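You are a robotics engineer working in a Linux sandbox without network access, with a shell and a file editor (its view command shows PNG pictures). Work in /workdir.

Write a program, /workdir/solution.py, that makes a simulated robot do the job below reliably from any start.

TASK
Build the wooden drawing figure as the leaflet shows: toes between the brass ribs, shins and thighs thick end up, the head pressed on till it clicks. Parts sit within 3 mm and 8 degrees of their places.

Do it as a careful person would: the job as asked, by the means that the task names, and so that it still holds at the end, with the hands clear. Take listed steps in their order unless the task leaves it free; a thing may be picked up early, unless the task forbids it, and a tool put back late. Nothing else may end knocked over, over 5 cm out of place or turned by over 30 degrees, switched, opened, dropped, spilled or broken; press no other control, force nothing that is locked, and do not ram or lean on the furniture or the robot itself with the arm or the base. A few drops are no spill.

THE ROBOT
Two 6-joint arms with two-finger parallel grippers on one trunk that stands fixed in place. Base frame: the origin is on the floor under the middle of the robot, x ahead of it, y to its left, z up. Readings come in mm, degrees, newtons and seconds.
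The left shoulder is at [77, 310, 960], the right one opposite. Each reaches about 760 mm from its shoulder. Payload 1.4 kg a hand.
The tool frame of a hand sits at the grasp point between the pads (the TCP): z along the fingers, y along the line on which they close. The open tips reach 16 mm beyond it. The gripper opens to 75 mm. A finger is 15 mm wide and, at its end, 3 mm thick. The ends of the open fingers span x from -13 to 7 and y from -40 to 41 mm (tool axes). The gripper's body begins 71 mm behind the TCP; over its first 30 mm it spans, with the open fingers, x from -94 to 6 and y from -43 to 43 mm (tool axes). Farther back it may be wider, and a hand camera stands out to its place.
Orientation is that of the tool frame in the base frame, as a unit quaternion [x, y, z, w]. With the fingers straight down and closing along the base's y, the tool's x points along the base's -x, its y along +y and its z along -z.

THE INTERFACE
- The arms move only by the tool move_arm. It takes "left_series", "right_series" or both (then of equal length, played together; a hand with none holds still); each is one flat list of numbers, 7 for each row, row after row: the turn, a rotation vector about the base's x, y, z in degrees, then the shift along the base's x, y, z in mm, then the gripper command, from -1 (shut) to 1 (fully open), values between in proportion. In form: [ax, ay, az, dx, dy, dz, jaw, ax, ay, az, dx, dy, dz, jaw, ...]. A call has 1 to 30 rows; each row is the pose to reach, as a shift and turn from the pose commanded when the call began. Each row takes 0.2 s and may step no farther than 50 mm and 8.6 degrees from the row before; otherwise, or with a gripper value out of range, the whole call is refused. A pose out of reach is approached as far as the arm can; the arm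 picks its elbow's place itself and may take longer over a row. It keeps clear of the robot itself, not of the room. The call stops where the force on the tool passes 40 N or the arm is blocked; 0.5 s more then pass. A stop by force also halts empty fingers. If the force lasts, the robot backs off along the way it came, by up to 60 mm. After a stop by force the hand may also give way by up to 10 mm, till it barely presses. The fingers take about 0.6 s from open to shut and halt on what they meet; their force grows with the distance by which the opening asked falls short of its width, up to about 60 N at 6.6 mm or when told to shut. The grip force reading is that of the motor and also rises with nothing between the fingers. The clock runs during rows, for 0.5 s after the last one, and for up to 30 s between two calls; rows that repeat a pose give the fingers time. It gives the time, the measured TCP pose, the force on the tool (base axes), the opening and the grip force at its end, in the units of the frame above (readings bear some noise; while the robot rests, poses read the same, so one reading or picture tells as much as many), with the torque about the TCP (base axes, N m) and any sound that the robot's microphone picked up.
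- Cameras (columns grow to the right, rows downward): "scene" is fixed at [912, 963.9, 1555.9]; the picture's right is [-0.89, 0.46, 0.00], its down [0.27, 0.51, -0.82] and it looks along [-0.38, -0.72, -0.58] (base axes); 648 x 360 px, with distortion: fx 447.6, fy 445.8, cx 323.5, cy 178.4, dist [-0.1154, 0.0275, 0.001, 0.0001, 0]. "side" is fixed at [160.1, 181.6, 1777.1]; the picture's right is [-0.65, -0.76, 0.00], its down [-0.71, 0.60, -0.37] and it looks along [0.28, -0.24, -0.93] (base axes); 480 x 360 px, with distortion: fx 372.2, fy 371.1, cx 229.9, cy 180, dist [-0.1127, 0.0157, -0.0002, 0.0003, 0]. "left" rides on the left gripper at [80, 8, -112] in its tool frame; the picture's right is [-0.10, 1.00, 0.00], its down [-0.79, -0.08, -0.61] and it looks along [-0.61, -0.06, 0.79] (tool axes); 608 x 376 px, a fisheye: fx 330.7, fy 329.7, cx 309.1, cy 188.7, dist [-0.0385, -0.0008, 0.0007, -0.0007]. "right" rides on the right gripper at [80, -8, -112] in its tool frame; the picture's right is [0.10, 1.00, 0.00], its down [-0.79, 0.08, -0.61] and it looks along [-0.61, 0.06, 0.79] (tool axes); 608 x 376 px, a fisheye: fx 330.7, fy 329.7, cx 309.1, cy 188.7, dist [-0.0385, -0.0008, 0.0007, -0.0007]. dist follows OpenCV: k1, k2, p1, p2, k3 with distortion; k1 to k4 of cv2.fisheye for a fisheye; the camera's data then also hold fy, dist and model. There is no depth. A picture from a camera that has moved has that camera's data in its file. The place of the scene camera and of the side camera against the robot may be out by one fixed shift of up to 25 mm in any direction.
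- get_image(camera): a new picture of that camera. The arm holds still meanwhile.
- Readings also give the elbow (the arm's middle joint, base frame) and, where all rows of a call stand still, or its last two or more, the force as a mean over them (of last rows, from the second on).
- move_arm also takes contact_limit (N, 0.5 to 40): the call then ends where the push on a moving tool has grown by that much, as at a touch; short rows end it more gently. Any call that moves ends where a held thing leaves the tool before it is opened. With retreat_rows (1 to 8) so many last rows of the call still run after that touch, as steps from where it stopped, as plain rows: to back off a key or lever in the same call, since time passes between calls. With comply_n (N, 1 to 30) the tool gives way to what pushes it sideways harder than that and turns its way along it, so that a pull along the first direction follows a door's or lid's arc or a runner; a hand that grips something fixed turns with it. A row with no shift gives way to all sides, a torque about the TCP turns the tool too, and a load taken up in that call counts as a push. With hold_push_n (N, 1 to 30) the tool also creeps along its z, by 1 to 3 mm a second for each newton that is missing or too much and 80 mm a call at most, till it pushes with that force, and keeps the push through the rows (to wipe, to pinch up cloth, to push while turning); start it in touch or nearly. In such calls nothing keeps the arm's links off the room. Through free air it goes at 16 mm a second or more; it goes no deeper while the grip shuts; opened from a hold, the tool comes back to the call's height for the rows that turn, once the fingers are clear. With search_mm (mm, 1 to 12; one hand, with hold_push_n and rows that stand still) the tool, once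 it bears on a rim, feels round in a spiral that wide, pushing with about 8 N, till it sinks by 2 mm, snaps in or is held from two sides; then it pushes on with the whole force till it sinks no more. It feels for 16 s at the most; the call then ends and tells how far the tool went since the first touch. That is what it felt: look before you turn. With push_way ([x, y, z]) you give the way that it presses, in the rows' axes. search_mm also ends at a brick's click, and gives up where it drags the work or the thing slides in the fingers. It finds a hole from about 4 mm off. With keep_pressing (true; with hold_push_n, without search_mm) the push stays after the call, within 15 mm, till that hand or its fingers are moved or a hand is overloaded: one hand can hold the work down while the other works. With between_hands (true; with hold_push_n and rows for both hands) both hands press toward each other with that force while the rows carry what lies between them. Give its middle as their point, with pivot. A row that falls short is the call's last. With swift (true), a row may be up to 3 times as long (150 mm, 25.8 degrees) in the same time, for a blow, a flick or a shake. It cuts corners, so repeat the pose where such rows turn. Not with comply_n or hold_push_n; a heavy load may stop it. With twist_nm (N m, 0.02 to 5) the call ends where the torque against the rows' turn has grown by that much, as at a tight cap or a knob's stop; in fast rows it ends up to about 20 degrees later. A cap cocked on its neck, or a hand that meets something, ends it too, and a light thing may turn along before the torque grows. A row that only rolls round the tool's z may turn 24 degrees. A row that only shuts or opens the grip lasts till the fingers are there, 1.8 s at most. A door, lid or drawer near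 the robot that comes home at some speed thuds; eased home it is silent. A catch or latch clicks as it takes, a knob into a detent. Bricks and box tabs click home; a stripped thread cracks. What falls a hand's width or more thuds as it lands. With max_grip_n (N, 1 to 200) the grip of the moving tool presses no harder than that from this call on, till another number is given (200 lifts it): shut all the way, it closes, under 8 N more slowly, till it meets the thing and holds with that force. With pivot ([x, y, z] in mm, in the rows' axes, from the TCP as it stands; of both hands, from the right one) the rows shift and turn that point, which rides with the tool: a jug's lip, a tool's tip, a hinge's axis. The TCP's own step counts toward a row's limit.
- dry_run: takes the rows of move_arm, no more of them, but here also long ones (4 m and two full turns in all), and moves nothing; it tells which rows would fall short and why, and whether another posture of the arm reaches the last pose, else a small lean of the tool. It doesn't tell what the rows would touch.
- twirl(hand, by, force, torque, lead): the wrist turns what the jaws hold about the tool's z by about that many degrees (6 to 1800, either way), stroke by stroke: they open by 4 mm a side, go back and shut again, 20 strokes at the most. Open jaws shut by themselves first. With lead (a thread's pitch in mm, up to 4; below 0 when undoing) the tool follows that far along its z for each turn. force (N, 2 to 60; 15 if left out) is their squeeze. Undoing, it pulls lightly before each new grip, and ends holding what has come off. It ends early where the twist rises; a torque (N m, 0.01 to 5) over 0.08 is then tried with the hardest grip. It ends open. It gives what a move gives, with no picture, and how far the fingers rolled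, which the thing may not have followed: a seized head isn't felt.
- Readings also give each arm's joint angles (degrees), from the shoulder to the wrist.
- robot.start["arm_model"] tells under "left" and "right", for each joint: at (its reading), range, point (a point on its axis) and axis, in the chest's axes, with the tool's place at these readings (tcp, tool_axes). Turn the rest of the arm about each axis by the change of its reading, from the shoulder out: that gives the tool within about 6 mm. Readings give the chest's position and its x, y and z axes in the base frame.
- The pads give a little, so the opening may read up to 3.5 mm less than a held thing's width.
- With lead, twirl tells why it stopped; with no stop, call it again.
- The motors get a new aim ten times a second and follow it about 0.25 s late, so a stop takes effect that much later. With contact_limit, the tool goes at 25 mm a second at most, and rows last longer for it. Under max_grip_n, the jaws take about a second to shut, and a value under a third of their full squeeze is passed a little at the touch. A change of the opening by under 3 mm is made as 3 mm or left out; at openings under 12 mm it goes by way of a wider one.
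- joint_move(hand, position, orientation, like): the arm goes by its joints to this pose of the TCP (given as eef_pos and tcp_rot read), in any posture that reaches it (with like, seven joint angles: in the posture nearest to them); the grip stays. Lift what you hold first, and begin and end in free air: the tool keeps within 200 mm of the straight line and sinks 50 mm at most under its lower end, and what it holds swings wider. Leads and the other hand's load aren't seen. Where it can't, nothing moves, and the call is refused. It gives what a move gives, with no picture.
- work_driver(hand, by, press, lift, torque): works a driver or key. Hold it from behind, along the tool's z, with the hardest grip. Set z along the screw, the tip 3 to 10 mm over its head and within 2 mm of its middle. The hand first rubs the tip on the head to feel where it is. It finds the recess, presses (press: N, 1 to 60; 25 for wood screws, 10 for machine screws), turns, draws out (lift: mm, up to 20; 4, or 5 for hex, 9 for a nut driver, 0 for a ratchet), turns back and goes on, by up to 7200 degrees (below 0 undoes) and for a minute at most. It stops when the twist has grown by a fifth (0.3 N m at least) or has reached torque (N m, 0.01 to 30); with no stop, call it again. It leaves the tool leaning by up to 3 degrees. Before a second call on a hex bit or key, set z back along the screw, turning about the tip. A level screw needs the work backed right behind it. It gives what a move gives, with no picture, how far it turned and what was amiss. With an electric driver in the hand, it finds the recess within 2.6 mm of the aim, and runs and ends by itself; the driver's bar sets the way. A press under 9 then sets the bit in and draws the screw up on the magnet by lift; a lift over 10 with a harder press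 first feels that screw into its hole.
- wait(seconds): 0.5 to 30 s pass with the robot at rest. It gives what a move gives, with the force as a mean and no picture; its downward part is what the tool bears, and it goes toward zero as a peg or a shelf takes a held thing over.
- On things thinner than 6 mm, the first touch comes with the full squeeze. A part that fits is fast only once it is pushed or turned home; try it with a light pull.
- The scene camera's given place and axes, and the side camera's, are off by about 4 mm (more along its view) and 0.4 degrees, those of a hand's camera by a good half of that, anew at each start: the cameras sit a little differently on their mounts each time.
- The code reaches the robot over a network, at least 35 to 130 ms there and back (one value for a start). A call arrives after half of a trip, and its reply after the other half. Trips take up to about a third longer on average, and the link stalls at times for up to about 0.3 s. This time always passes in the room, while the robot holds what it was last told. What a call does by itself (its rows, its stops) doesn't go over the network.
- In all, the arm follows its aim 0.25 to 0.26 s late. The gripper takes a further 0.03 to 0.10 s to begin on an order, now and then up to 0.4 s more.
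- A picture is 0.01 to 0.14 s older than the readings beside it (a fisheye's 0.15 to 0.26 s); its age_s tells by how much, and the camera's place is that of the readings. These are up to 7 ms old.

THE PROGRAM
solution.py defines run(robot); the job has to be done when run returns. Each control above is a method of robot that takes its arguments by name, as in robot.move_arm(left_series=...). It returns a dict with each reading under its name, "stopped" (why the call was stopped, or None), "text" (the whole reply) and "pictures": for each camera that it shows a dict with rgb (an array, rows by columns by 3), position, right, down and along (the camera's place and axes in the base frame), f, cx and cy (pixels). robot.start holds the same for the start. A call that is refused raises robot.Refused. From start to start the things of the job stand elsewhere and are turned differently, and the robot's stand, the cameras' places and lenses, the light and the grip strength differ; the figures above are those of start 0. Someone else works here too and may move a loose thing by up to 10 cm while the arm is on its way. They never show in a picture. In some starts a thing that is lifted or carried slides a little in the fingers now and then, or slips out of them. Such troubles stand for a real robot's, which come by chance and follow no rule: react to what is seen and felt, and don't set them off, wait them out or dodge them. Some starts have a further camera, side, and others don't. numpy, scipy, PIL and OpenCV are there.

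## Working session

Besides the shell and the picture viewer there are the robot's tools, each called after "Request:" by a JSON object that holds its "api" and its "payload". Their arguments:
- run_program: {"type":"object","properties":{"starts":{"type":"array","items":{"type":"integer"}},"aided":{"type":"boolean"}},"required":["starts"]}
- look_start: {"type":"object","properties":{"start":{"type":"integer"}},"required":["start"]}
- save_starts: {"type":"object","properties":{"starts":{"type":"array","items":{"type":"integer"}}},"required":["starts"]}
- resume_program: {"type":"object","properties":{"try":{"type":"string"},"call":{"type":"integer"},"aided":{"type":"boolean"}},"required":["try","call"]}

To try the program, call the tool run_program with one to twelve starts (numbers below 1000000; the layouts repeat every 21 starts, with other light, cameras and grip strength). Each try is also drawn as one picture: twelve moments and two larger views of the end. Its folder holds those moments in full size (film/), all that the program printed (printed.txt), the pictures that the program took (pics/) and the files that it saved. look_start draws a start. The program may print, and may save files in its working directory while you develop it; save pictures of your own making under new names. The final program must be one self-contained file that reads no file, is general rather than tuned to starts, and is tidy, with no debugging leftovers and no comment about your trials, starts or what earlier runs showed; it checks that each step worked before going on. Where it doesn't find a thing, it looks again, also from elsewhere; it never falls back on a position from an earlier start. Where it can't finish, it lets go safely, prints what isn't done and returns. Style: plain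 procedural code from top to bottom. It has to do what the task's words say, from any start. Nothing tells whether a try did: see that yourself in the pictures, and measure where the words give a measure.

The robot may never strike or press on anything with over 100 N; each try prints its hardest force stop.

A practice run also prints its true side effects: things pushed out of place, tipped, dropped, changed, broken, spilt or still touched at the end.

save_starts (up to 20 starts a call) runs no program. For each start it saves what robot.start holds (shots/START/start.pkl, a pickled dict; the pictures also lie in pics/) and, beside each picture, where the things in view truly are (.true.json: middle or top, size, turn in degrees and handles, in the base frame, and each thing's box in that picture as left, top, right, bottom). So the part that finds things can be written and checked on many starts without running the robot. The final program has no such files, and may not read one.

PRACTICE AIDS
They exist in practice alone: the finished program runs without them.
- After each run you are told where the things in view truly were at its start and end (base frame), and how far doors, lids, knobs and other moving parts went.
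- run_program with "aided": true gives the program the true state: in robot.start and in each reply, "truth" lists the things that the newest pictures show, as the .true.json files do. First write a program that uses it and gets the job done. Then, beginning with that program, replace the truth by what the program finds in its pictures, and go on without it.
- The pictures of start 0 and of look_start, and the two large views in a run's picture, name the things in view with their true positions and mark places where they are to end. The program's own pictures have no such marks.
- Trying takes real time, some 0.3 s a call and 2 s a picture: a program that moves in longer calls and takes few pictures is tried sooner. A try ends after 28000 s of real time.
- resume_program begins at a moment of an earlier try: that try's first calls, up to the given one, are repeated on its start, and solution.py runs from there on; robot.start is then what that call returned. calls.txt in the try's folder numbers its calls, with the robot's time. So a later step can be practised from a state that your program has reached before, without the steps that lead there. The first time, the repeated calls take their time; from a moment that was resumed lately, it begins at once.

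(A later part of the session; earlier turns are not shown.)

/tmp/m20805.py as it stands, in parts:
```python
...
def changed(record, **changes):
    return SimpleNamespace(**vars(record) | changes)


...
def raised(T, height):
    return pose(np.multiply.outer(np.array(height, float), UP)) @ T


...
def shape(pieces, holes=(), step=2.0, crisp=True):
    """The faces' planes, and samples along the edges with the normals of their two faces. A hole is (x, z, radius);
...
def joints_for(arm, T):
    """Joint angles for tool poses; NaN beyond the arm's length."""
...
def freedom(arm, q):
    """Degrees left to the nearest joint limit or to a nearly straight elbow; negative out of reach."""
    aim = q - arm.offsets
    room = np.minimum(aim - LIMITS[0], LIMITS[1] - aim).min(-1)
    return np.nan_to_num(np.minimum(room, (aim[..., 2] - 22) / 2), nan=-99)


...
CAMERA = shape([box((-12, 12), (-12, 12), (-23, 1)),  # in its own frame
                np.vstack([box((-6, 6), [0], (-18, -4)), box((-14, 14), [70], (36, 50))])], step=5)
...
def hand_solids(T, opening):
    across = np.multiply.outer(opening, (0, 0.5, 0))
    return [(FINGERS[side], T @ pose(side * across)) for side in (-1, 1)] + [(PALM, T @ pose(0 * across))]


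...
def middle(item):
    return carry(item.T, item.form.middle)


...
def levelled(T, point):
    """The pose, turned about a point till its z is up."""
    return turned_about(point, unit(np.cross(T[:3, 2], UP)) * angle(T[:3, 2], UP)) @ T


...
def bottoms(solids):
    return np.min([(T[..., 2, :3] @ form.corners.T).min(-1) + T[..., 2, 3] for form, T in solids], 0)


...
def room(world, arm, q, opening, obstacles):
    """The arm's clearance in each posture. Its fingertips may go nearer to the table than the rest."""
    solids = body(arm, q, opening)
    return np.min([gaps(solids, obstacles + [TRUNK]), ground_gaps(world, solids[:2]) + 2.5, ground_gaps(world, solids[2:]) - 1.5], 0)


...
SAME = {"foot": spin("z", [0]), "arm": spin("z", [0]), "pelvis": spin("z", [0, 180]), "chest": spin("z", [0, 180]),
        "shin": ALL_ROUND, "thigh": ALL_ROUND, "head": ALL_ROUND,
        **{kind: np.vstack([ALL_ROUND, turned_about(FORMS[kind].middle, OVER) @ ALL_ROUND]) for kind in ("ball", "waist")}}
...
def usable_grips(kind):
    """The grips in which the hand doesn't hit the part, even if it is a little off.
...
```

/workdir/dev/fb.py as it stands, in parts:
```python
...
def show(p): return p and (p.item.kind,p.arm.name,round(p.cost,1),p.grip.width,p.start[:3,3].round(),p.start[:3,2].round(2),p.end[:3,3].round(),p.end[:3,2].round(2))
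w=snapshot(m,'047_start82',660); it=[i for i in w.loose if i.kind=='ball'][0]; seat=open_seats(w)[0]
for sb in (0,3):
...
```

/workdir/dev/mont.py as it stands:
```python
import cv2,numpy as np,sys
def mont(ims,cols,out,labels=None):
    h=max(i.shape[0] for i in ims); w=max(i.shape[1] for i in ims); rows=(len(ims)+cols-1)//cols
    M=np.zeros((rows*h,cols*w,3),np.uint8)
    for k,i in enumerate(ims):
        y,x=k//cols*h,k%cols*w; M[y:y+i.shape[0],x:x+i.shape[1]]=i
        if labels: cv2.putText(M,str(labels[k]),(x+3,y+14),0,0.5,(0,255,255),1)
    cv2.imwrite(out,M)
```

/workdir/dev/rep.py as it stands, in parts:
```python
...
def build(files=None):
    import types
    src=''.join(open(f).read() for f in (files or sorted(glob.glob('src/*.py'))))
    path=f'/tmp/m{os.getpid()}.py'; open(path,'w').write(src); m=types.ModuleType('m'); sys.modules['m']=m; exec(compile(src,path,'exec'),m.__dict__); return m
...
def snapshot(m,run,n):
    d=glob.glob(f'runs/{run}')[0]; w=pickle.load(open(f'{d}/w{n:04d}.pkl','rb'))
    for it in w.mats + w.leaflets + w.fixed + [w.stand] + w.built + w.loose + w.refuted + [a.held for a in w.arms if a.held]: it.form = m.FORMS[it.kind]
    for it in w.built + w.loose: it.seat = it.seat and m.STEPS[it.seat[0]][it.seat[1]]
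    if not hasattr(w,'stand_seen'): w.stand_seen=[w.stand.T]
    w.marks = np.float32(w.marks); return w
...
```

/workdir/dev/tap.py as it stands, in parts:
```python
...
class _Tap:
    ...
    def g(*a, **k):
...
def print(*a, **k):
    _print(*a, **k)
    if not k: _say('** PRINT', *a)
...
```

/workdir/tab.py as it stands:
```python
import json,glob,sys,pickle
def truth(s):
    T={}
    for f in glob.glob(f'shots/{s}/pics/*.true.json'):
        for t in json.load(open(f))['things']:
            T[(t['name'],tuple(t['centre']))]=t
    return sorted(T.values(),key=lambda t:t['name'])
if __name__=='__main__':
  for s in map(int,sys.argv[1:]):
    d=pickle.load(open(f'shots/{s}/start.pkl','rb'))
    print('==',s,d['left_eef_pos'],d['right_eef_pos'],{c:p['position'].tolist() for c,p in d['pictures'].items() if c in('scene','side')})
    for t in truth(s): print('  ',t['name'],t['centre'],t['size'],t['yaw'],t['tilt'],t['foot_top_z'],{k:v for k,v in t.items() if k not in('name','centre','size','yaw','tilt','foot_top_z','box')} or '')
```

```bash
cd /workdir; cat > dev/fb2.py <<'EOF'
import sys; sys.path[:0]=['dev']
from rep import *
m=build(); globals().update({k:v for k,v in vars(m).items() if not k.startswith('__')})
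for run,n in (('047_start82',660),('040_start19',710)):
    w=snapshot(m,run,n if '82' in run else 704 if os.path.exists('runs/040_start19/w0704.pkl') else int([f for f in sorted(glob.glob('runs/040_start19/w*')) if int(f[-8:-4])>699][0][-8:-4])); it=[i for i in w.loose if i.kind=='ball'][0]; arm=w.arms[0]
    it.T=levelled(it.T,middle(it)); print(run,it.T[:3,3],w.table,arm.base[:3,3],arm.offsets,w.setbacks); w.setbacks=0
    grips=usable_grips('ball'); H=it.T@SAME['ball']@np.array([g.T for g in grips])[:,None]
    gi=np.repeat(np.arange(len(grips)),H.shape[1]); H=H.reshape(-1,4,4); ok=H[:,2,2]<-0.3; H,gi=H[ok],gi[ok]
    f=np.min([freedom(arm,joints_for(arm,raised(H,u))) for u in (0,40)],0); S=hand_solids(H,30)+[(CAMERA,H@arm.mount)]
    b1=bottoms(S[:2])-w.table; b2=bottoms(S[2:])-w.table; q=joints_for(arm,H)
    sel=np.flatnonzero((f>-2)&(b1>-3)&(b2>0)); 
    for k in sel[np.argsort(-f[sel])][:10]: print(round(f[k],1),b1[k].round(1),b2[k].round(1),H[k,:3,2],grips[gi[k]].at,grips[gi[k]].cost,q[k].round(),room(changed(w,loose=[]),arm,q[k][None],30,[w.stand]).round(1))
EOF
python3 dev/fb2.py
```

```text
047_start82 [724.75 101.03 721.04] 721.0363666840424 [ 51.17 302.21 953.2 ] [-0.04  0.31  0.02 -2.31 -0.53  2.06] 1
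040_start19 [724.37  96.6  721.83] 722.0641573831576 [ 50.43 300.79 954.55] [-0.05  0.46  0.09 -2.45 -0.56  1.81] 1
5.0 0.2 3.7 [ 0.74 -0.33 -0.59] (1.2, 0, 12.5) 1.0 [-15.  87.  32.   8.   7.   5.] [2.2]
5.0 0.2 3.7 [ 0.74 -0.33 -0.59] (1.2, 0, 12.5) 1.0 [-15.  87.  32.   8.   7.   5.] [2.2]
4.8 0.2 3.7 [ 0.8  -0.13 -0.59] (1.2, 0, 12.5) 1.0 [-18.  87.  32.   9.  -7.  -6.] [2.2]
4.8 0.2 3.7 [ 0.8  -0.13 -0.59] (1.2, 0, 12.5) 1.0 [-18.  87.  32.   9.  -7.  -6.] [2.2]
3.9 -2.2 1.3 [ 0.74 -0.33 -0.59] (0, 0, 10) 0.3 [-15.  88.  30.   9.   7.   5.] [-0.2]
3.9 -2.2 1.3 [ 0.74 -0.33 -0.59] (0, 0, 10) 0.3 [-15.  88.  30.   9.   7.   5.] [-0.2]
3.7 -2.2 1.3 [ 0.8  -0.13 -0.59] (0, 0, 10) 0.3 [-18.  88.  30.  10.  -7.  -6.] [-0.2]
3.7 -2.2 1.3 [ 0.8  -0.13 -0.59] (0, 0, 10) 0.3 [-18.  88.  30.  10.  -7.  -6.] [-0.2]
```

```bash
cd /workdir; sed -i 's/sel=np.flatnonzero((f>-2)&(b1>-3)&(b2>0));/sel=np.flatnonzero((b1>-1)\&(b2>0)\&(H[:,2,2]>-0.62)); print(len(sel),it.T.round(3),arm.base.round(3),arm.mount.round(2));/' dev/fb2.py; python3 dev/fb2.py; sed -n '/^def hand_solids/,/^$/p;/^FINGER/,/^CAMERA/p' src/*.py
```

```text
047_start82 [724.75 101.03 721.04] 721.0363666840424 [ 51.17 302.21 953.2 ] [-0.04  0.31  0.02 -2.31 -0.53  2.06] 1
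0 [[  1.     0.06  -0.   724.75]
 [ -0.06   1.     0.   101.03]
 [  0.    -0.     1.   721.04]
 [  0.     0.     0.     1.  ]] [[  1.     0.    -0.02  51.17]
 [ -0.     1.    -0.   302.21]
 [  0.02   0.     1.   953.2 ]
 [  0.     0.     0.     1.  ]] [[  -0.1    -0.78   -0.61   81.5 ]
 [   1.     -0.08   -0.06    5.76]
 [  -0.     -0.62    0.79 -109.61]
 [   0.      0.      0.      1.  ]]
040_start19 [724.37  96.6  721.83] 722.0641573831576 [ 50.43 300.79 954.55] [-0.05  0.46  0.09 -2.45 -0.56  1.81] 1
48 [[  0.99  -0.1    0.   724.37]
 [  0.1    0.99  -0.    96.6 ]
 [ -0.     0.     1.   721.83]
 [  0.     0.     0.     1.  ]] [[  1.     0.    -0.02  50.43]
 [ -0.     1.    -0.   300.79]
 [  0.02   0.     1.   954.55]
 [  0.     0.     0.     1.  ]] [[  -0.09   -0.79   -0.61   76.37]
 [   1.     -0.07   -0.06    7.51]
 [  -0.     -0.61    0.79 -109.97]
 [   0.      0.      0.      1.  ]]
5.0 0.2 3.7 [ 0.74 -0.33 -0.59] (1.2, 0, 12.5) 1.0 [-15.  87.  32.   8.   7.   5.] [2.2]
5.0 0.2 3.7 [ 0.74 -0.33 -0.59] (1.2, 0, 12.5) 1.0 [-15.  87.  32.   8.   7.   5.] [2.2]
4.8 0.2 3.7 [ 0.8  -0.13 -0.59] (1.2, 0, 12.5) 1.0 [-18.  87.  32.   9.  -7.  -6.] [2.2]
4.8 0.2 3.7 [ 0.8  -0.13 -0.59] (1.2, 0, 12.5) 1.0 [-18.  87.  32.   9.  -7.  -6.] [2.2]
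-99.0 0.2 3.7 [-0.48  0.65 -0.59] (1.2, 0, 12.5) 1.0 [ -22.   nan   nan   nan  -25. -159.] [nan]
-99.0 0.2 3.7 [-0.29  0.76 -0.59] (1.2, 0, 12.5) 1.0 [ -24.   nan   nan   nan  -35. -149.] [nan]
-99.0 0.2 3.7 [-0.8  -0.08 -0.59] (1.2, 0, 12.5) 1.0 [-14.  nan  nan  nan  16. 168.] [nan]
-99.0 0.2 3.7 [-0.8   0.13 -0.59] (1.2, 0, 12.5) 1.0 [-16.  nan  nan  nan   6. 176.] [nan]
-99.0 0.2 3.7 [ 0.13  0.8  -0.59] (1.2, 0, 12.5) 1.0 [ -26.   nan   nan   nan  -50. -117.] [nan]
-99.0 0.2 3.7 [-0.08  0.8  -0.59] (1.2, 0, 12.5) 1.0 [ -25.   nan   nan   nan  -43. -135.] [nan]
FINGERS = {side: finger(side) for side in (-1, 1)}
PALM = shape([box((-100, 9), (-48, 48), (-90, -58)), lathe((-190, 32), (-90, 32), at=(-44, 0, 0), sides=8)], step=6)
CAMERA = shape([box((-12, 12), (-12, 12), (-23, 1)),  # in its own frame
FINGER_RIM = np.array([(-34.9, 0, -28.7), (-22.7, 0, -8.7), (-11.4, 0, 7.3), (-3.7, 0, 14.8), (4.7, 0.3, 16),
                       (5.7, 2.6, 17), (5.7, 5.3, 3.3), (5.7, 7.2, -8.7), (5.7, 13.5, -24.7)])


def hand_solids(T, opening):
def hand_solids(T, opening):
    across = np.multiply.outer(opening, (0, 0.5, 0))
    across = np.multiply.outer(opening, (0, 0.5, 0))
    return [(FINGERS[side], T @ pose(side * across)) for side in (-1, 1)] + [(PALM, T @ pose(0 * across))]
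    return [(FINGERS[side], T @ pose(side * across)) for side in (-1, 1)] + [(PALM, T @ pose(0 * across))]



def photograph(arm):
    take_readings(arm, arm.robot.wait(seconds=0.5))
    picture = arm.robot.get_image(camera=arm.name)["pictures"][arm.name]
    T = tool(arm.nominal, arm.read)
    axes = Rotation.from_matrix(np.transpose([picture[k] for k in ("right", "down", "along")])).as_matrix()
    T[:3, :3] = axes @ camera_mount(arm.side)[:3, :3].T
    shades = tones(picture["rgb"])
    view = SimpleNamespace(arm=arm, read=joints_for(arm.nominal, T), slack=-PLAY * arm.way, width=arm.width, rgb=picture["rgb"],
                           tones=shades, edges=edge_field(shades), fields={}, known=[], other_hand=[], dist=picture["dist"],
                           f=np.array([picture["f"], picture["fy"]]), centre=np.array([picture["cx"], picture["cy"]]))
    place_view(view)
    view.free = open_pixels(view)
    return view


def place_view(view, jitter=0):
    view.joints = view.read + bend(view.arm, view.read) + view.slack + jitter
    view.hand = tool(view.arm, view.joints)
    view.T = view.hand @ view.arm.mount


def open_pixels(view):
    """The mask of the pixels that the camera's own hand leaves free."""
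    height, width = view.rgb.shape[:2]
    pixels = np.stack(np.meshgrid(np.arange(1.5, width, 4), np.arange(1.5, height, 4)), -1)
    far = carry(view.arm.mount, 400 * bearings(view, pixels).reshape(-1, 3))
    hidden = (norm(pixels - view.centre) > 325).ravel()
    for form, T in hand_solids(np.eye(4), view.width):
        hidden |= hidden_by(form, carry(inv(T), far), carry(inv(T), view.arm.mount[:3, 3]), 3)
    return cv2.resize(np.uint8(~hidden).reshape(pixels.shape[:2]), (width, height), interpolation=cv2.INTER_NEAREST)


def find_mount(arm, views):
    """Shifts the camera on the hand till the fingers' outline lies where its pictures show it."""
    lens = SimpleNamespace(T=arm.mount, f=views[0].f, centre=views[0].centre, dist=views[0].dist)
    rim = np.vstack([np.linspace(a, b, 7)[1:-1] for a, b in zip(FINGER_RIM, FINGER_RIM[1:])]) + (0, views[0].width / 2, 0)
    rim, along = [np.vstack([v, v * (1, -1, 1)]) for v in (rim, np.repeat(unit(np.diff(FINGER_RIM, axis=0)), 5, 0))]
    normals = unit((project(lens, rim + along) - project(lens, rim))[:, ::-1] * (1, -1))
    shifts = lattice(*[np.arange(-12, 12.1, 0.75)] * 3)
    field = blurred(np.mean([view.edges for view in views], 0), 1.5)
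    shift = shifts[np.argmax([edge_match(field, project(lens, rim + some), normals).sum(1) for some in np.split(shifts[:, None], 33)])]
    for spread in (2, 1.5, 1, 1):
        offsets, weights = np.median([nearest_edges(view, project(lens, rim + shift), normals, spread) for view in views], 0)
        rates = pixel_rates(lens, rim + shift, normals)
        shift = shift + np.linalg.solve(rates.T * weights @ rates, rates.T * weights @ offsets)
    arm.mount = pose(-shift) @ arm.mount


def matches(a, b):
    likeness = a.marks @ b.marks.T
    i, j = np.arange(len(likeness)), likeness.argmax(1)
    second, best = np.sqrt(2.00001 - 2 * np.partition(likeness, -2, axis=1)[:, -2:]).T
    across = unit(np.cross(b.T[:3, 3] - a.T[:3, 3], a.rays @ a.T[:3, :3].T))
    good = (likeness.argmax(0)[j] == i) & (best < 0.8 * second) & (np.abs((across * (b.rays[j] @ b.T[:3, :3].T)).sum(1)) < 0.2)
    i, j = i[good], j[good]
    flat = a.rays[i, :2] / a.rays[i, 2:], b.rays[j, :2] / b.rays[j, 2:]
    agreed = cv2.findEssentialMat(*flat, np.eye(3), cv2.RANSAC, 0.99, 0.004)[1] if len(i) > 15 else None
    return np.c_[i, j][agreed.ravel() > 0] if agreed is not None and agreed.sum() >= 15 else np.zeros((0, 2), int)


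def landmarks(views):
    """Features seen in three views or more. For each sighting: the view, the landmark and the ray."""
    for view in views:
        spots, marks = cv2.SIFT_create(contrastThreshold=0.015).detectAndCompute(cv2.cvtColor(view.rgb, cv2.COLOR_RGB2GRAY), view.free)
        view.marks, view.rays = np.sqrt(marks / marks.sum(1, keepdims=True)), bearings(view, np.array([spot.pt for spot in spots]) - 0.25)
    first = np.cumsum([0] + [len(view.rays) for view in views])
    pairs = np.vstack([matches(a, b) + first[[m, n]] for m, a in enumerate(views) for n, b in enumerate(views[:m])
                       if a.T[:3, 2] @ b.T[:3, 2] > 0.5])
    graph = sparse.coo_matrix((np.ones(len(pairs)), pairs.T), shape=(first[-1],) * 2)
    track = sparse.csgraph.connected_components(graph, directed=False)[1]
    seen_in = np.repeat(np.arange(len(views)), np.diff(first))
    count = np.bincount(track)
    good = ((count >= 3) & (count == np.bincount(np.unique(np.c_[track, seen_in], axis=0)[:, 0])))[track]
    return seen_in[good], np.unique(track[good], return_inverse=True)[1], np.vstack([view.rays for view in views])[good]


def blocks(values, columns):
    return sparse.bsr_matrix((values, columns, np.arange(len(values) + 1))).tocsr()


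def summed(values, groups):
    total = np.zeros((groups.max() + 1,) + values.shape[1:])
    np.add.at(total, groups, values)
    return total


def calibrate(arms, views):
    """Bundle adjustment of the joints' offsets and flex, the cameras' aim and the shoulders' places. Gives the error left, in pixels."""
    for arm in arms:
        find_mount(arm, [view for view in views if view.arm is arm])
    for view in views:
        view.free = open_pixels(view)
    seen_in, mark, rays = landmarks(views)
    fixings = [(arm.base, arm.mount) for arm in arms]
    spread = np.r_[np.tile(np.r_[1, 1, 3, 3, 3, 3, 0.3 * FLEX + 1e-4, 0.25, 0.25, 0.25, 8, 8, 8], 2), np.full(6 * len(views), 0.05)]
    x, places = np.zeros(len(spread)), None
    for turn in range(20):
        for arm, (base, mount), own in zip(arms, fixings, x[:36].reshape(2, 18)):
            arm.offsets, arm.flex, arm.mount, arm.base = own[:6], FLEX + own[6:12], pose(turn=own[12:15]) @ mount, pose(own[15:]) @ base
        rates = np.zeros((len(views), 6, len(x)))
        for k, view in enumerate(views):
            place_view(view, x[36 + 6 * k:42 + 6 * k])
            twists, axes = levers(links(view.arm, view.joints), view.T[:3, 3]), view.hand[:3, :3].T
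            swings = np.c_[np.cross(axes, view.T[:3, 3] - view.hand[:3, 3]) * np.pi / 180, axes]
            own = 18 * (view.arm is arms[1])
            rates[k, :, own:own + 18] = np.vstack([twists, twists * loads(view.arm, view.read)[:, None], swings, np.eye(3, 6)]).T
            rates[k, :, 36 + 6 * k:42 + 6 * k] = twists.T
        rates = rates.reshape(-1, len(x))
        cameras = np.array([view.T for view in views])[seen_in]
        eyes, seen = cameras[:, :3, 3], (cameras[:, :3, :3] @ rays[..., None])[..., 0]
        if places is None:
            across = 1.0001 * np.eye(3) - seen[:, :, None] * seen[:, None]
            places = np.linalg.solve(summed(across, mark), summed(across @ (eyes + 1000 * seen)[..., None], mark))[..., 0]
        way, far = unit(places[mark] - eyes), norm(places[mark] - eyes)
        errors = norm(way - seen) * views[0].f[0]
        weights = 800 / np.hypot(1, errors / max(0.7, 25 * 0.65 ** turn))
        by_place = (np.eye(3) - way[:, :, None] * way[:, None]) * (weights / far)[:, None, None]
        by_camera = np.concatenate([-by_place, np.cross(np.eye(3), seen[:, None]) * np.radians(weights)[:, None, None]], 2)
        A, B, misfit = blocks(by_place, mark), blocks(by_camera, seen_in), ((way - seen) * weights[:, None]).ravel()
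        slack = blocks(np.linalg.inv(summed(by_place @ by_place + np.eye(3) * 10 / far[:, None, None] ** 2, mark)), np.arange(len(places)))
        B.resize(A.shape[0], len(rates))
        shared = B.T @ A @ slack
        normal = rates.T @ (B.T @ B - shared @ (A.T @ B)).toarray() @ rates + np.diag(spread ** -2)
        change = -np.linalg.solve(normal, rates.T @ (B.T @ misfit - shared @ (A.T @ misfit)) + x / spread ** 2)
        x = x + change
        places = places - (slack @ (A.T @ (misfit + B @ (rates @ change)))).reshape(-1, 3)
    return np.median(errors)


HOME = np.array([50, 0, 100, 70, 0, 0.0])
SURVEY = np.array([(34, 6, 104, 54, 34, 61), (-5, 9, 98, 52, 13, 12), (-21, 13, 101, 37, 42, 52), (-33, 9, 109, 14, 8, 9),
                   (-32, -34, 130, 63, -2, -23), (-26, -16, 121, 64, 1, -24), (-25, 11, 102, 66, -24, 101), (-35, 44, 40, 74, 11, 49),
                   (-24, 48, 37, 79, -1, 7), (-17, 43, 39, 82, 10, 50), (19, 44, 40, 83, -2, 66), (26, 36, 53, 76, 6, 101),
                   (63, 9, 97, 79, 34, 83), (60, 8, 96, 78, 16, 62)])


def for_side(arm, q):
    """A posture of the left arm, mirrored for the right one."""
    return q * np.array([arm.side, 1, 1, 1, arm.side, arm.side])


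def survey(arms):
    """Pictures of the whole table from well above it, with both hands."""
    views = []
    for arm in arms:
        follow(arm, [for_side(arm, HOME)])
    for arm in arms:
        for q in SURVEY:
            follow(arm, [for_side(arm, q)])
            views.append(photograph(arm))
        follow(arm, [for_side(arm, HOME)])
    return views


# ---------------------------------------------------------------- the kit's shapes; origins at the bottom of the bore, z along it

def bores(*heights, radius=2.8, xs=(0,)):
    return [(x, z, radius) for z in heights for x in xs]


def limb(*rings):
    """A round piece whose rings (z, x of the middle, radii) need not share an axis."""
    return np.vstack([lathe((z, *radii), at=(x, 0, 0), sides=12) for z, x, *radii in rings])


FORMS = {
    "foot": shape([lathe((0, 9), (11.8, 8.5), (15.5, 7.1)),
                   np.vstack([box((-8, 8), [-4], (0, 12.8)), box((-8.8, 8.8), [-27], (0, 8.8)), box((-4.9, 4.9), [-36.3], (0, 5.3))])],
                  bores(0, 15.5)),
    "shin": shape([lathe((0, 5.8), (15, 7.5), (30.6, 8.7), (41, 8.0))], bores(0, 41)),
    "ball": shape([bead(9, 12.8)], bores(0, 12.8), step=1.5),
    "thigh": shape([lathe((0, 7.8), (20, 11.1), (39, 13.2), (54, 11.7))], bores(0, 54)),
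    "pelvis": shape([lathe((0, 28.5, 13), (6.7, 31.3, 14.8), (17.7, 29.2, 13.2), (27.6, 21.3, 9.1), sides=24), pin(0, 2.4, 27, 102)],
                    bores(0, xs=(-18, 18))),
    "waist": shape([bead(13, 16)], bores(0, 16, radius=3.8)),
    "chest": shape([lathe((0, 17.2, 10.6), (16.8, 25.8, 14.8), (29, 28, 16.2), (40.7, 26.8, 15.4), (48.2, 15.3, 8.6), sides=24),
                    lathe((48, 6.1), (58, 6.1)), box((-45.2, 45.2), (-6.4, 6.4), (25.1, 29.7)),
                    pin(-41, 2.4, 29, 46.8), pin(41, 2.4, 29, 46.8)], bores(0, 58, radius=3.6)),
    "arm": shape([bead(10.8, 14.7), limb((10.5, 14.8, 4.9), (4.6, 14.9, 8.4), (-8.5, 17.6, 8.1), (-45, 25.2, 5.8)),
                  bead(6, 10, at=(25.4, 0, -55)), limb((-54, 25.4, 5.5), (-60, 25.5, 6.6), (-82.3, 26.5, 3.8)),
                  limb((-82, 26.5, 3), (-95, 26.6, 3.2, 7), (-103, 26.3, 1.2, 3.1))], bores(14.7, radius=3.6)),
    "head": shape([lathe((0, 7.2), (5, 10.4), (12, 12.5), (20, 13.4), (27, 12.2), (32, 10.2), (36, 4))], bores(0, radius=3.8)),
    "stand": shape([lathe((0, 64.8), (14.7, 64.8), (17.5, 62.3), sides=48)]
                   + [lathe((17, 1.6), (172, 1.6), (175, 0.4), at=(x, 0, 0), sides=6) for x in (-18, 18)]
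                   + [box((x - 1, x + 1), (-29, -16), (17, 20)) for x in (-28.8, -6.6, 6.6, 28.8)], step=3),
    "holder": shape([box((-7.7, 7.7), (-7.7, 7.7), (0, 109)), box((-24, 24), (-7.2, 7.2), (108.4, 117))], step=3),
    "mat": shape([box((-125, 125), (-110, 110), (0, 9))], step=6),
    "leaflet": shape([box((-92, 92), (-210, 210), (0, 0.5)),
                      np.vstack([box((-92, -89), (-210, 210), [0]), box((58, 61), (-210, 210), [269])])]
                     + [np.vstack([box((-89, 81), (y - 1.5, y + 1.5), [2]), box([22], (y - 1.5, y + 1.5), [202])])
                        for y in (-125, 125)], step=8),
}
HANG = spin("y", 4)  # how an arm leans on a pin
ON_RACK = [spin("z", yaw) @ pose((20, 0, 117)) @ HANG for yaw in (0, 180)]
RACKS = ("holder", "half rack", "rack")  # with no, one and two arms on it
FORMS |= {RACKS[n]: shape(FORMS["holder"].pieces + [carry(T, piece) for T in ON_RACK[:n] for piece in FORMS["arm"].pieces], step=3)
          for n in (1, 2)}
FORMS["ribs"] = shape(FORMS["stand"].pieces[3:])
ROUND = ("shin", "ball", "thigh", "waist", "head")
UPRIGHT, OVER = (0, 0, 0), (180, 0, 0)
RESTS = {"foot": [UPRIGHT, (0, 90, 0), (0, -90, 0), (0, 42, 0), (0, -42, 0), (25, 0, 0), (-25, 0, 0)],
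< truncated lines 250-1336 >
...> -2
    return in_reach and norm((hand - plan.end)[:3, 3]) < 10 and norm(turn_of(hand @ inv(plan.end))) < 10


def onto_tip(world, arm, hand):
    """Lowers the held part past the hand's pose at the tip; where it is blocked, tries again a little to the side."""
    for aim in (hand, pose(np.r_[world.dice.normal(0, 0.6, 2), 0]) @ hand):
        close_in(arm, raised(aim, 2.5), 1)
        glide(arm, raised(aim, -4), pace=3)
        if glide(arm, raised(aim, -10), pace=3)[2] < 6.5:
            return
        glide(arm, raised(hand_pose(arm), 8))
    glide(arm, raised(hand, HOVER))


def thread(world, plan):
    """Puts the held part on its rod or pin. Tells whether it did; it doesn't where the part lies in the hand otherwise than planned."""
    arm, item, lift, hand = plan.arm, plan.item, plan.seat.lift, plan.end
    go(world, arm, joints_for(arm, raised(hand, lift + HOVER)))
    note_way_out(arm, hand, lift + HOVER)
    for attempt in range(5):
        hand, off = sight_in(world, plan)
        if off[2] < lift - 4 and norm(off[:2]) < 4:
            break
        require(attempt < 4, f"the {item.kind} doesn't go on")
        withdraw(arm)
        if not as_planned(plan, hand):
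            return False
        note_way_out(arm, hand, lift + HOVER)
        onto_tip(world, arm, raised(hand, lift))
    hand = seat_pose(world, plan.seat, True) @ inv(seat_pose(world, plan.seat)) @ hand
    for height in np.arange(plan.stop + 0.5, off[2], 30)[::-1]:
        if glide(arm, raised(hand, height))[2] > 5:
            glide(arm, raised(hand_pose(arm), 1))
            break
    let_go(plan)
    return True


def press_on(world, plan):
    """Presses the held head onto the neck till it is heard to click. Tells whether it did, as thread does."""
    arm = plan.arm
    for force in (20, 26, 30):
        go(world, arm, joints_for(arm, raised(plan.end, HOVER)))
        note_way_out(arm, plan.end, RISE)
        for attempt in range(4):
            hand, off = sight_in(world, plan)
            if not as_planned(plan, hand):
                return False
            if attempt and norm(off[:2]) < 0.7 + 0.4 * attempt:
                break
            close_in(arm, raised(hand, 4), 0.7)
        glide(arm, raised(hand, -1), pace=3)
        rest, neck = arm.aim, seat_pose(world, plan.seat)[:3, 3]
        pressing = bear_down(arm, rest, neck, np.r_[np.linspace(0, force, 12), force, force])
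        clicked = any(word in arm.reply.get("heard", "") for word in ("snap", "click"))
        if pressing:
            bear_down(arm, rest, neck, np.r_[np.linspace(force, 0, 8), 0, 0])
        if clicked:
            let_go(plan, 30)
            return True
    raise Mishap("the head doesn't click")


def count_as_built(world, item, seat):
    if item.kind == "head":
        doubt_all(world, "arm")
    item.T, item.seat, item.checked, item.nudges, item.rise = settled(world, seat), seat, False, 0, RISE
    world.loose, world.built = without_item(world.loose, item), world.built + [item]


# ---------------------------------------------------------------- checking and straightening

LEEWAY = {"foot": (4.5, 3.2), "pelvis": (7, 4), "chest": (3, 8), "arm": (7, 8)}  # degrees of twist and of tilt


def doubt_all(world, kind):
    for item in world.built:
        item.checked &= item.kind != kind


def crookedness(world, item):
    """How far a seated part is turned from its place, as a share of its leeway."""
    goal = settled(world, item.seat)
    return np.divide((abs(turn_of(item.T @ inv(goal))[2]), angle(item.T[:3, 2], goal[:3, 2])), LEEWAY.get(item.kind, np.inf)).max()


def nudge(world, plan):
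    """Pushes a part straight. Pushed at an arm, it is the chest that turns."""
    arm, item, base = plan.arm, plan.item, base_of(world, plan.item.seat)
    item.nudges += 1
    doubt_all(world, item.kind)
    hand = reach_for(world, plan)
    for T in plan.stroke @ inv(plan.start) @ hand:
        glide(arm, T, pace=1.5, free=False)
    if item.kind == "arm":
        base.T = base.T @ spin("z", -twist(world, base))
    withdraw(arm)


def find_seated(world, item):
    """Finds a part that should be in its seat, with two more views where the first two leave a doubt.
    Gives how high it sits, if it is there."""
    arm, seat, views = nearest_arm(world, item), item.seat, []
    twists = [0] if item.kind in ROUND else np.arange(-180, 180, 10) if item.kind == "foot" else np.arange(-12, 13, 4)
    park(world, other_arm(world, arm))
    ready_jaws(world, arm, 75)
    for heights in ([0], np.arange(0, seat.lift + 1, 3)):
        item.T = settled(world, seat)
        base, views = fit_figure(world, seat, look_twice(world, arm, item, views), 0.7)
        goal = settled(world, seat)
        item.T = search(item.kind, raised(goal, heights)[:, None] @ spin("z", twists), without(views, standing(world, item)), 1, 4)
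        item.views = fit([[item]], views, standing(world), doubt=(2, 2, 2, 5, 5, 8), drift=0.3)[-2:]
        height = (item.T - goal)[2, 3] * (item.kind != "head") if agreement([item], item.views, standing(world)) > 0.3 else np.inf
        if height < 4 and max(crookedness(world, other) for other in [item] + [base] * (item.kind == "arm")) < 1:
            break
    return height


def check_seat(world, item):
    """Makes sure that a part has sunk into its seat and sits straight. One that is askew is nudged;
    if that is no use, it counts as loose again."""
    height = find_seated(world, item)
    crooked = crookedness(world, base_of(world, item.seat) if item.kind == "arm" else item)
    if height < 4 and crooked > 1 and item.kind in NUDGES and item.nudges < 4 and (plan := plan_nudge(world, item)):
        nudge(world, plan)
    elif height < 4 and crookedness(world, item) < 1.3:
        item.T = item.T if item.kind in BASES else settled(world, item.seat)
        item.views, item.checked, item.askew, world.setbacks = None, True, crooked > 1.5, 0
    else:
        world.built = without_item(world.built, item)
        require(height < np.inf, f"the {item.kind} isn't in its seat", Lost)
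        item.rise = max(item.seat.lift + HOVER - height, RISE)
        world.loose.append(item)
        raise Mishap(f"the {item.kind} doesn't sit right")


# ---------------------------------------------------------------- deciding what to do next

def best_plan(world, item, seats, detours):
    """The cheapest plan to one of the seats, counting what the other seat will cost the part's twin."""
    twins, choices = [other for other in without_item(world.loose, item) if other.kind == item.kind not in ROUND], []
    for seat in seats:
        if plan := plan_move(world, item, seat, detours):
            rest = [plan_move(world, twin, other, 0) for twin in twins for other in without_item(seats, seat)]
            choices.append((plan.cost + sum(then.cost if then else 20 for then in rest), plan))
    return min(choices, key=lambda choice: choice[0])[1] if choices else None


def examined(world, item):
    if not item.views:
        examine(world, item)
    return item


def stages(world, kind):
    """The worlds to plan in and the numbers of stops, in the order of trying. An arm is hard to take from the table,
    so it rather passes close by things than makes a stop."""
    return [(world, 0)] + [(changed(world, setbacks=world.setbacks + 2), 0)] * (kind == "arm") + [(world, 1), (world, 2)]


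def plan_for_held(world, item, seats):
    """The held part goes on to its seat if it can and hasn't failed to twice; else it goes back on the table."""
    for scene, detours in stages(world, item.kind)[:-1]:
        if item.kind == seats[0].kind and item.troubles < 2 + 2 * detours and (plan := best_plan(scene, item, seats, detours)):
            return plan
    if not (plan := plan_move(world, item, None, 0)):
        item.in_hand, item.troubles = inv(item.grip.T), -1
    return plan


def may_roll_off(world, item):
    levels = surface(world, middle(item)[:2] + lattice((-8, 0, 8), (-8, 0, 8)))
    return item.kind == "head" and abs(item.T[2, 2]) < 0.5 and lowest(item) > levels.min() + 5


def plan_ahead(world):
    """A move that an upper part needs before the figure grows too tall to reach past, or before it rolls off a mat."""
    for step in STEPS[9:] + STEPS[6:8]:
        later = foreseen(world, step)
        for item in [item for item in world.loose if item.kind == step[0].kind and item.moves < 3]:
            if not plan_move(later, examined(world, item), step[0], 0) or may_roll_off(world, item):
                if plan := plan_move(world, item, step[0], 1, later) or plan_move(world, item, step[0], 2, later):
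                    return plan
    return None


def plan_for_loose(world, seats):
    """The plan for the part that gets to one of these seats with the fewest stops, else for a neighbour that is in its way."""
    items = sorted((item for item in world.loose if item.kind == seats[0].kind), key=lambda item: item.seat is None)
    require(items, f"no {seats[0].kind} is to be seen", Lost)
    items = items[:1] if items[0].seat else items
    for scene, detours in stages(world, seats[0].kind):
        for item in items:
            if plan := best_plan(scene, examined(world, item), seats, detours):
                return plan
    for item in [item for item in items if not plan_move(world, item, None, 0)]:
        for other in sorted(without_item(world.loose, item), key=lambda other: norm(middle(other) - middle(item)))[:4]:
            if plan_move(changed(world, loose=without_item(world.loose, other)), item, None, 0):
                if plan := plan_move(world, examined(world, other), None, 0):
                    return plan
    return None


def advance(world, seats):
    """Brings a part to one of these seats, or at least nearer to that."""
    if in_hands(world):
        plan = plan_for_held(world, in_hands(world)[0], seats)
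    else:
        plan = seats[0].kind == "pelvis" and plan_ahead(world) or plan_for_loose(world, seats)
    for item in [item for item in world.loose if item.seat and not plan]:
        count_as_built(world, item, item.seat)
    require(plan, f"no grip gets a {seats[0].kind} to its place")
    if not plan.arm.held:
        take(world, plan)
    if not plan.seat:
        set_down(world, plan)
    elif (thread if plan.seat.lift else press_on)(world, plan):
        count_as_built(world, plan.item, plan.seat)
        withdraw(plan.arm)


# ---------------------------------------------------------------- the job

def first_look(arms):
    """Surveys the table, learns from the pictures how the arms truly move, and takes stock."""
    views = survey(arms)
    require(calibrate(arms, views) < 2, "the pictures of the table don't agree")
    world = SimpleNamespace(arms=arms, mats=level(arms, views), stand=thing("stand", np.eye(4)), stand_seen=[], fixed=[], built=[],
                            loose=[], vacated=[], refuted=[], setbacks=0, lost=False, dice=np.random.default_rng(0))
    world.table = world.mats[0].T[2, 3]
    world.leaflets = find_leaflets(world, views)
    require(min(agreement([item], views, []) for item in world.mats + world.leaflets) > 0.2, "the mats and the leaflets aren't found")
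    take_stock(world, views)
    return world


def look_again(world):
    """Looks the whole table over from new places, keeping off all places to which the figure may have been moved."""
    top, views = max(carry(item.T, item.form.corners)[:, 2].max() for item in [world.stand] + world.built), []
    column = shape([lathe((world.table, 125), (top, 125))], step=12), pose((*world.stand.T[:2, 3], 0))
    wary = changed(world, fixed=world.fixed + as_things([column]))
    for arm in world.arms:
        if not arm.held:
            set_jaws(arm, 75)
        for q in for_side(arm, SURVEY):
            q = q + world.dice.normal(0, (4, 3, 3, 4, 4, 6), (12, 6))
            q = q[freedom(arm, q) > 1]
            way = next((way for goal in q[travel_room(wary, arm, q) > 12][:2] if (way := route(wary, arm, goal)) is not None), None)
            if way is not None:
                require(follow(arm, way), f"the {arm.name} arm was stopped")
                views.append(photograph(arm))
        park(wary, arm)
    take_stock(world, views)


def recover(world):
    """After a setback: takes the hands clear, and looks for what is lost. A hand that holds a part stays over the table."""
    fallen = []
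    for arm in world.arms:
        take_readings(arm, arm.robot.wait(seconds=0.5))
        if arm.held and has_slipped(arm):
            arm.held.T, arm.held.lay, world.lost = hand_pose(arm) @ arm.held.in_hand, None, True
            fallen, arm.held = [arm.held], None
        if arm.held:
            arm.held.troubles += 1
        withdraw(arm)
    for arm in world.arms:
        if not arm.held:
            park(world, arm)
    for item in fallen:
        for seat in open_seats(world):
            if seat.kind == item.kind != "head" and norm((seat_pose(world, seat) - item.T)[:2, 3]) < 6:
                count_as_built(world, item, seat)
                world.lost = False
    if world.lost:
        look_again(world)
        world.lost = False


def build(world):
    """Works through the leaflet's steps, checking each before the next."""
    for _ in range(80):
        if unchecked := [item for item in world.built if not item.checked]:
            check_seat(world, unchecked[-1])
        elif seats := open_seats(world):
            advance(world, seats)
        else:
            return
    raise Mishap("the work gets no further")


def clear_hands(world):
    for arm in world.arms:
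        if arm.held and not has_slipped(arm) and (plan := plan_move(world, arm.held, None, 0)):
            set_down(world, plan)
    for arm in world.arms:
        park(world, arm)


def run(robot):
    arms, troubles = [new_arm(robot, name) for name in ("left", "right")], (Mishap, robot.Refused, ValueError)
    for _ in range(3):
        try:
            world = first_look(arms)
            break
        except troubles as trouble:
            print("Setback:", trouble)
    else:
        print("Not done: nothing is built, as the things on the table aren't found.")
        return
    for _ in range(25):
        try:
            if world.setbacks:
                recover(world)
            build(world)
            break
        except troubles as trouble:
            print("Setback:", trouble)
            world.setbacks += 1
            world.lost |= isinstance(trouble, Lost) or world.setbacks % 3 == 0 and not in_hands(world)
            if world.setbacks > 8:
                break
    try:
        clear_hands(world)
    except troubles as trouble:
        print("The hands aren't clear:", trouble)
    done = [item.seat for item in world.built if item.checked and not item.askew]
    missing = [seat.kind for step in STEPS for seat in step if all(other is not seat for other in done)]
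    print("Not done: " + ", ".join(missing) + " not in place." if missing else "The figure is built.")
```

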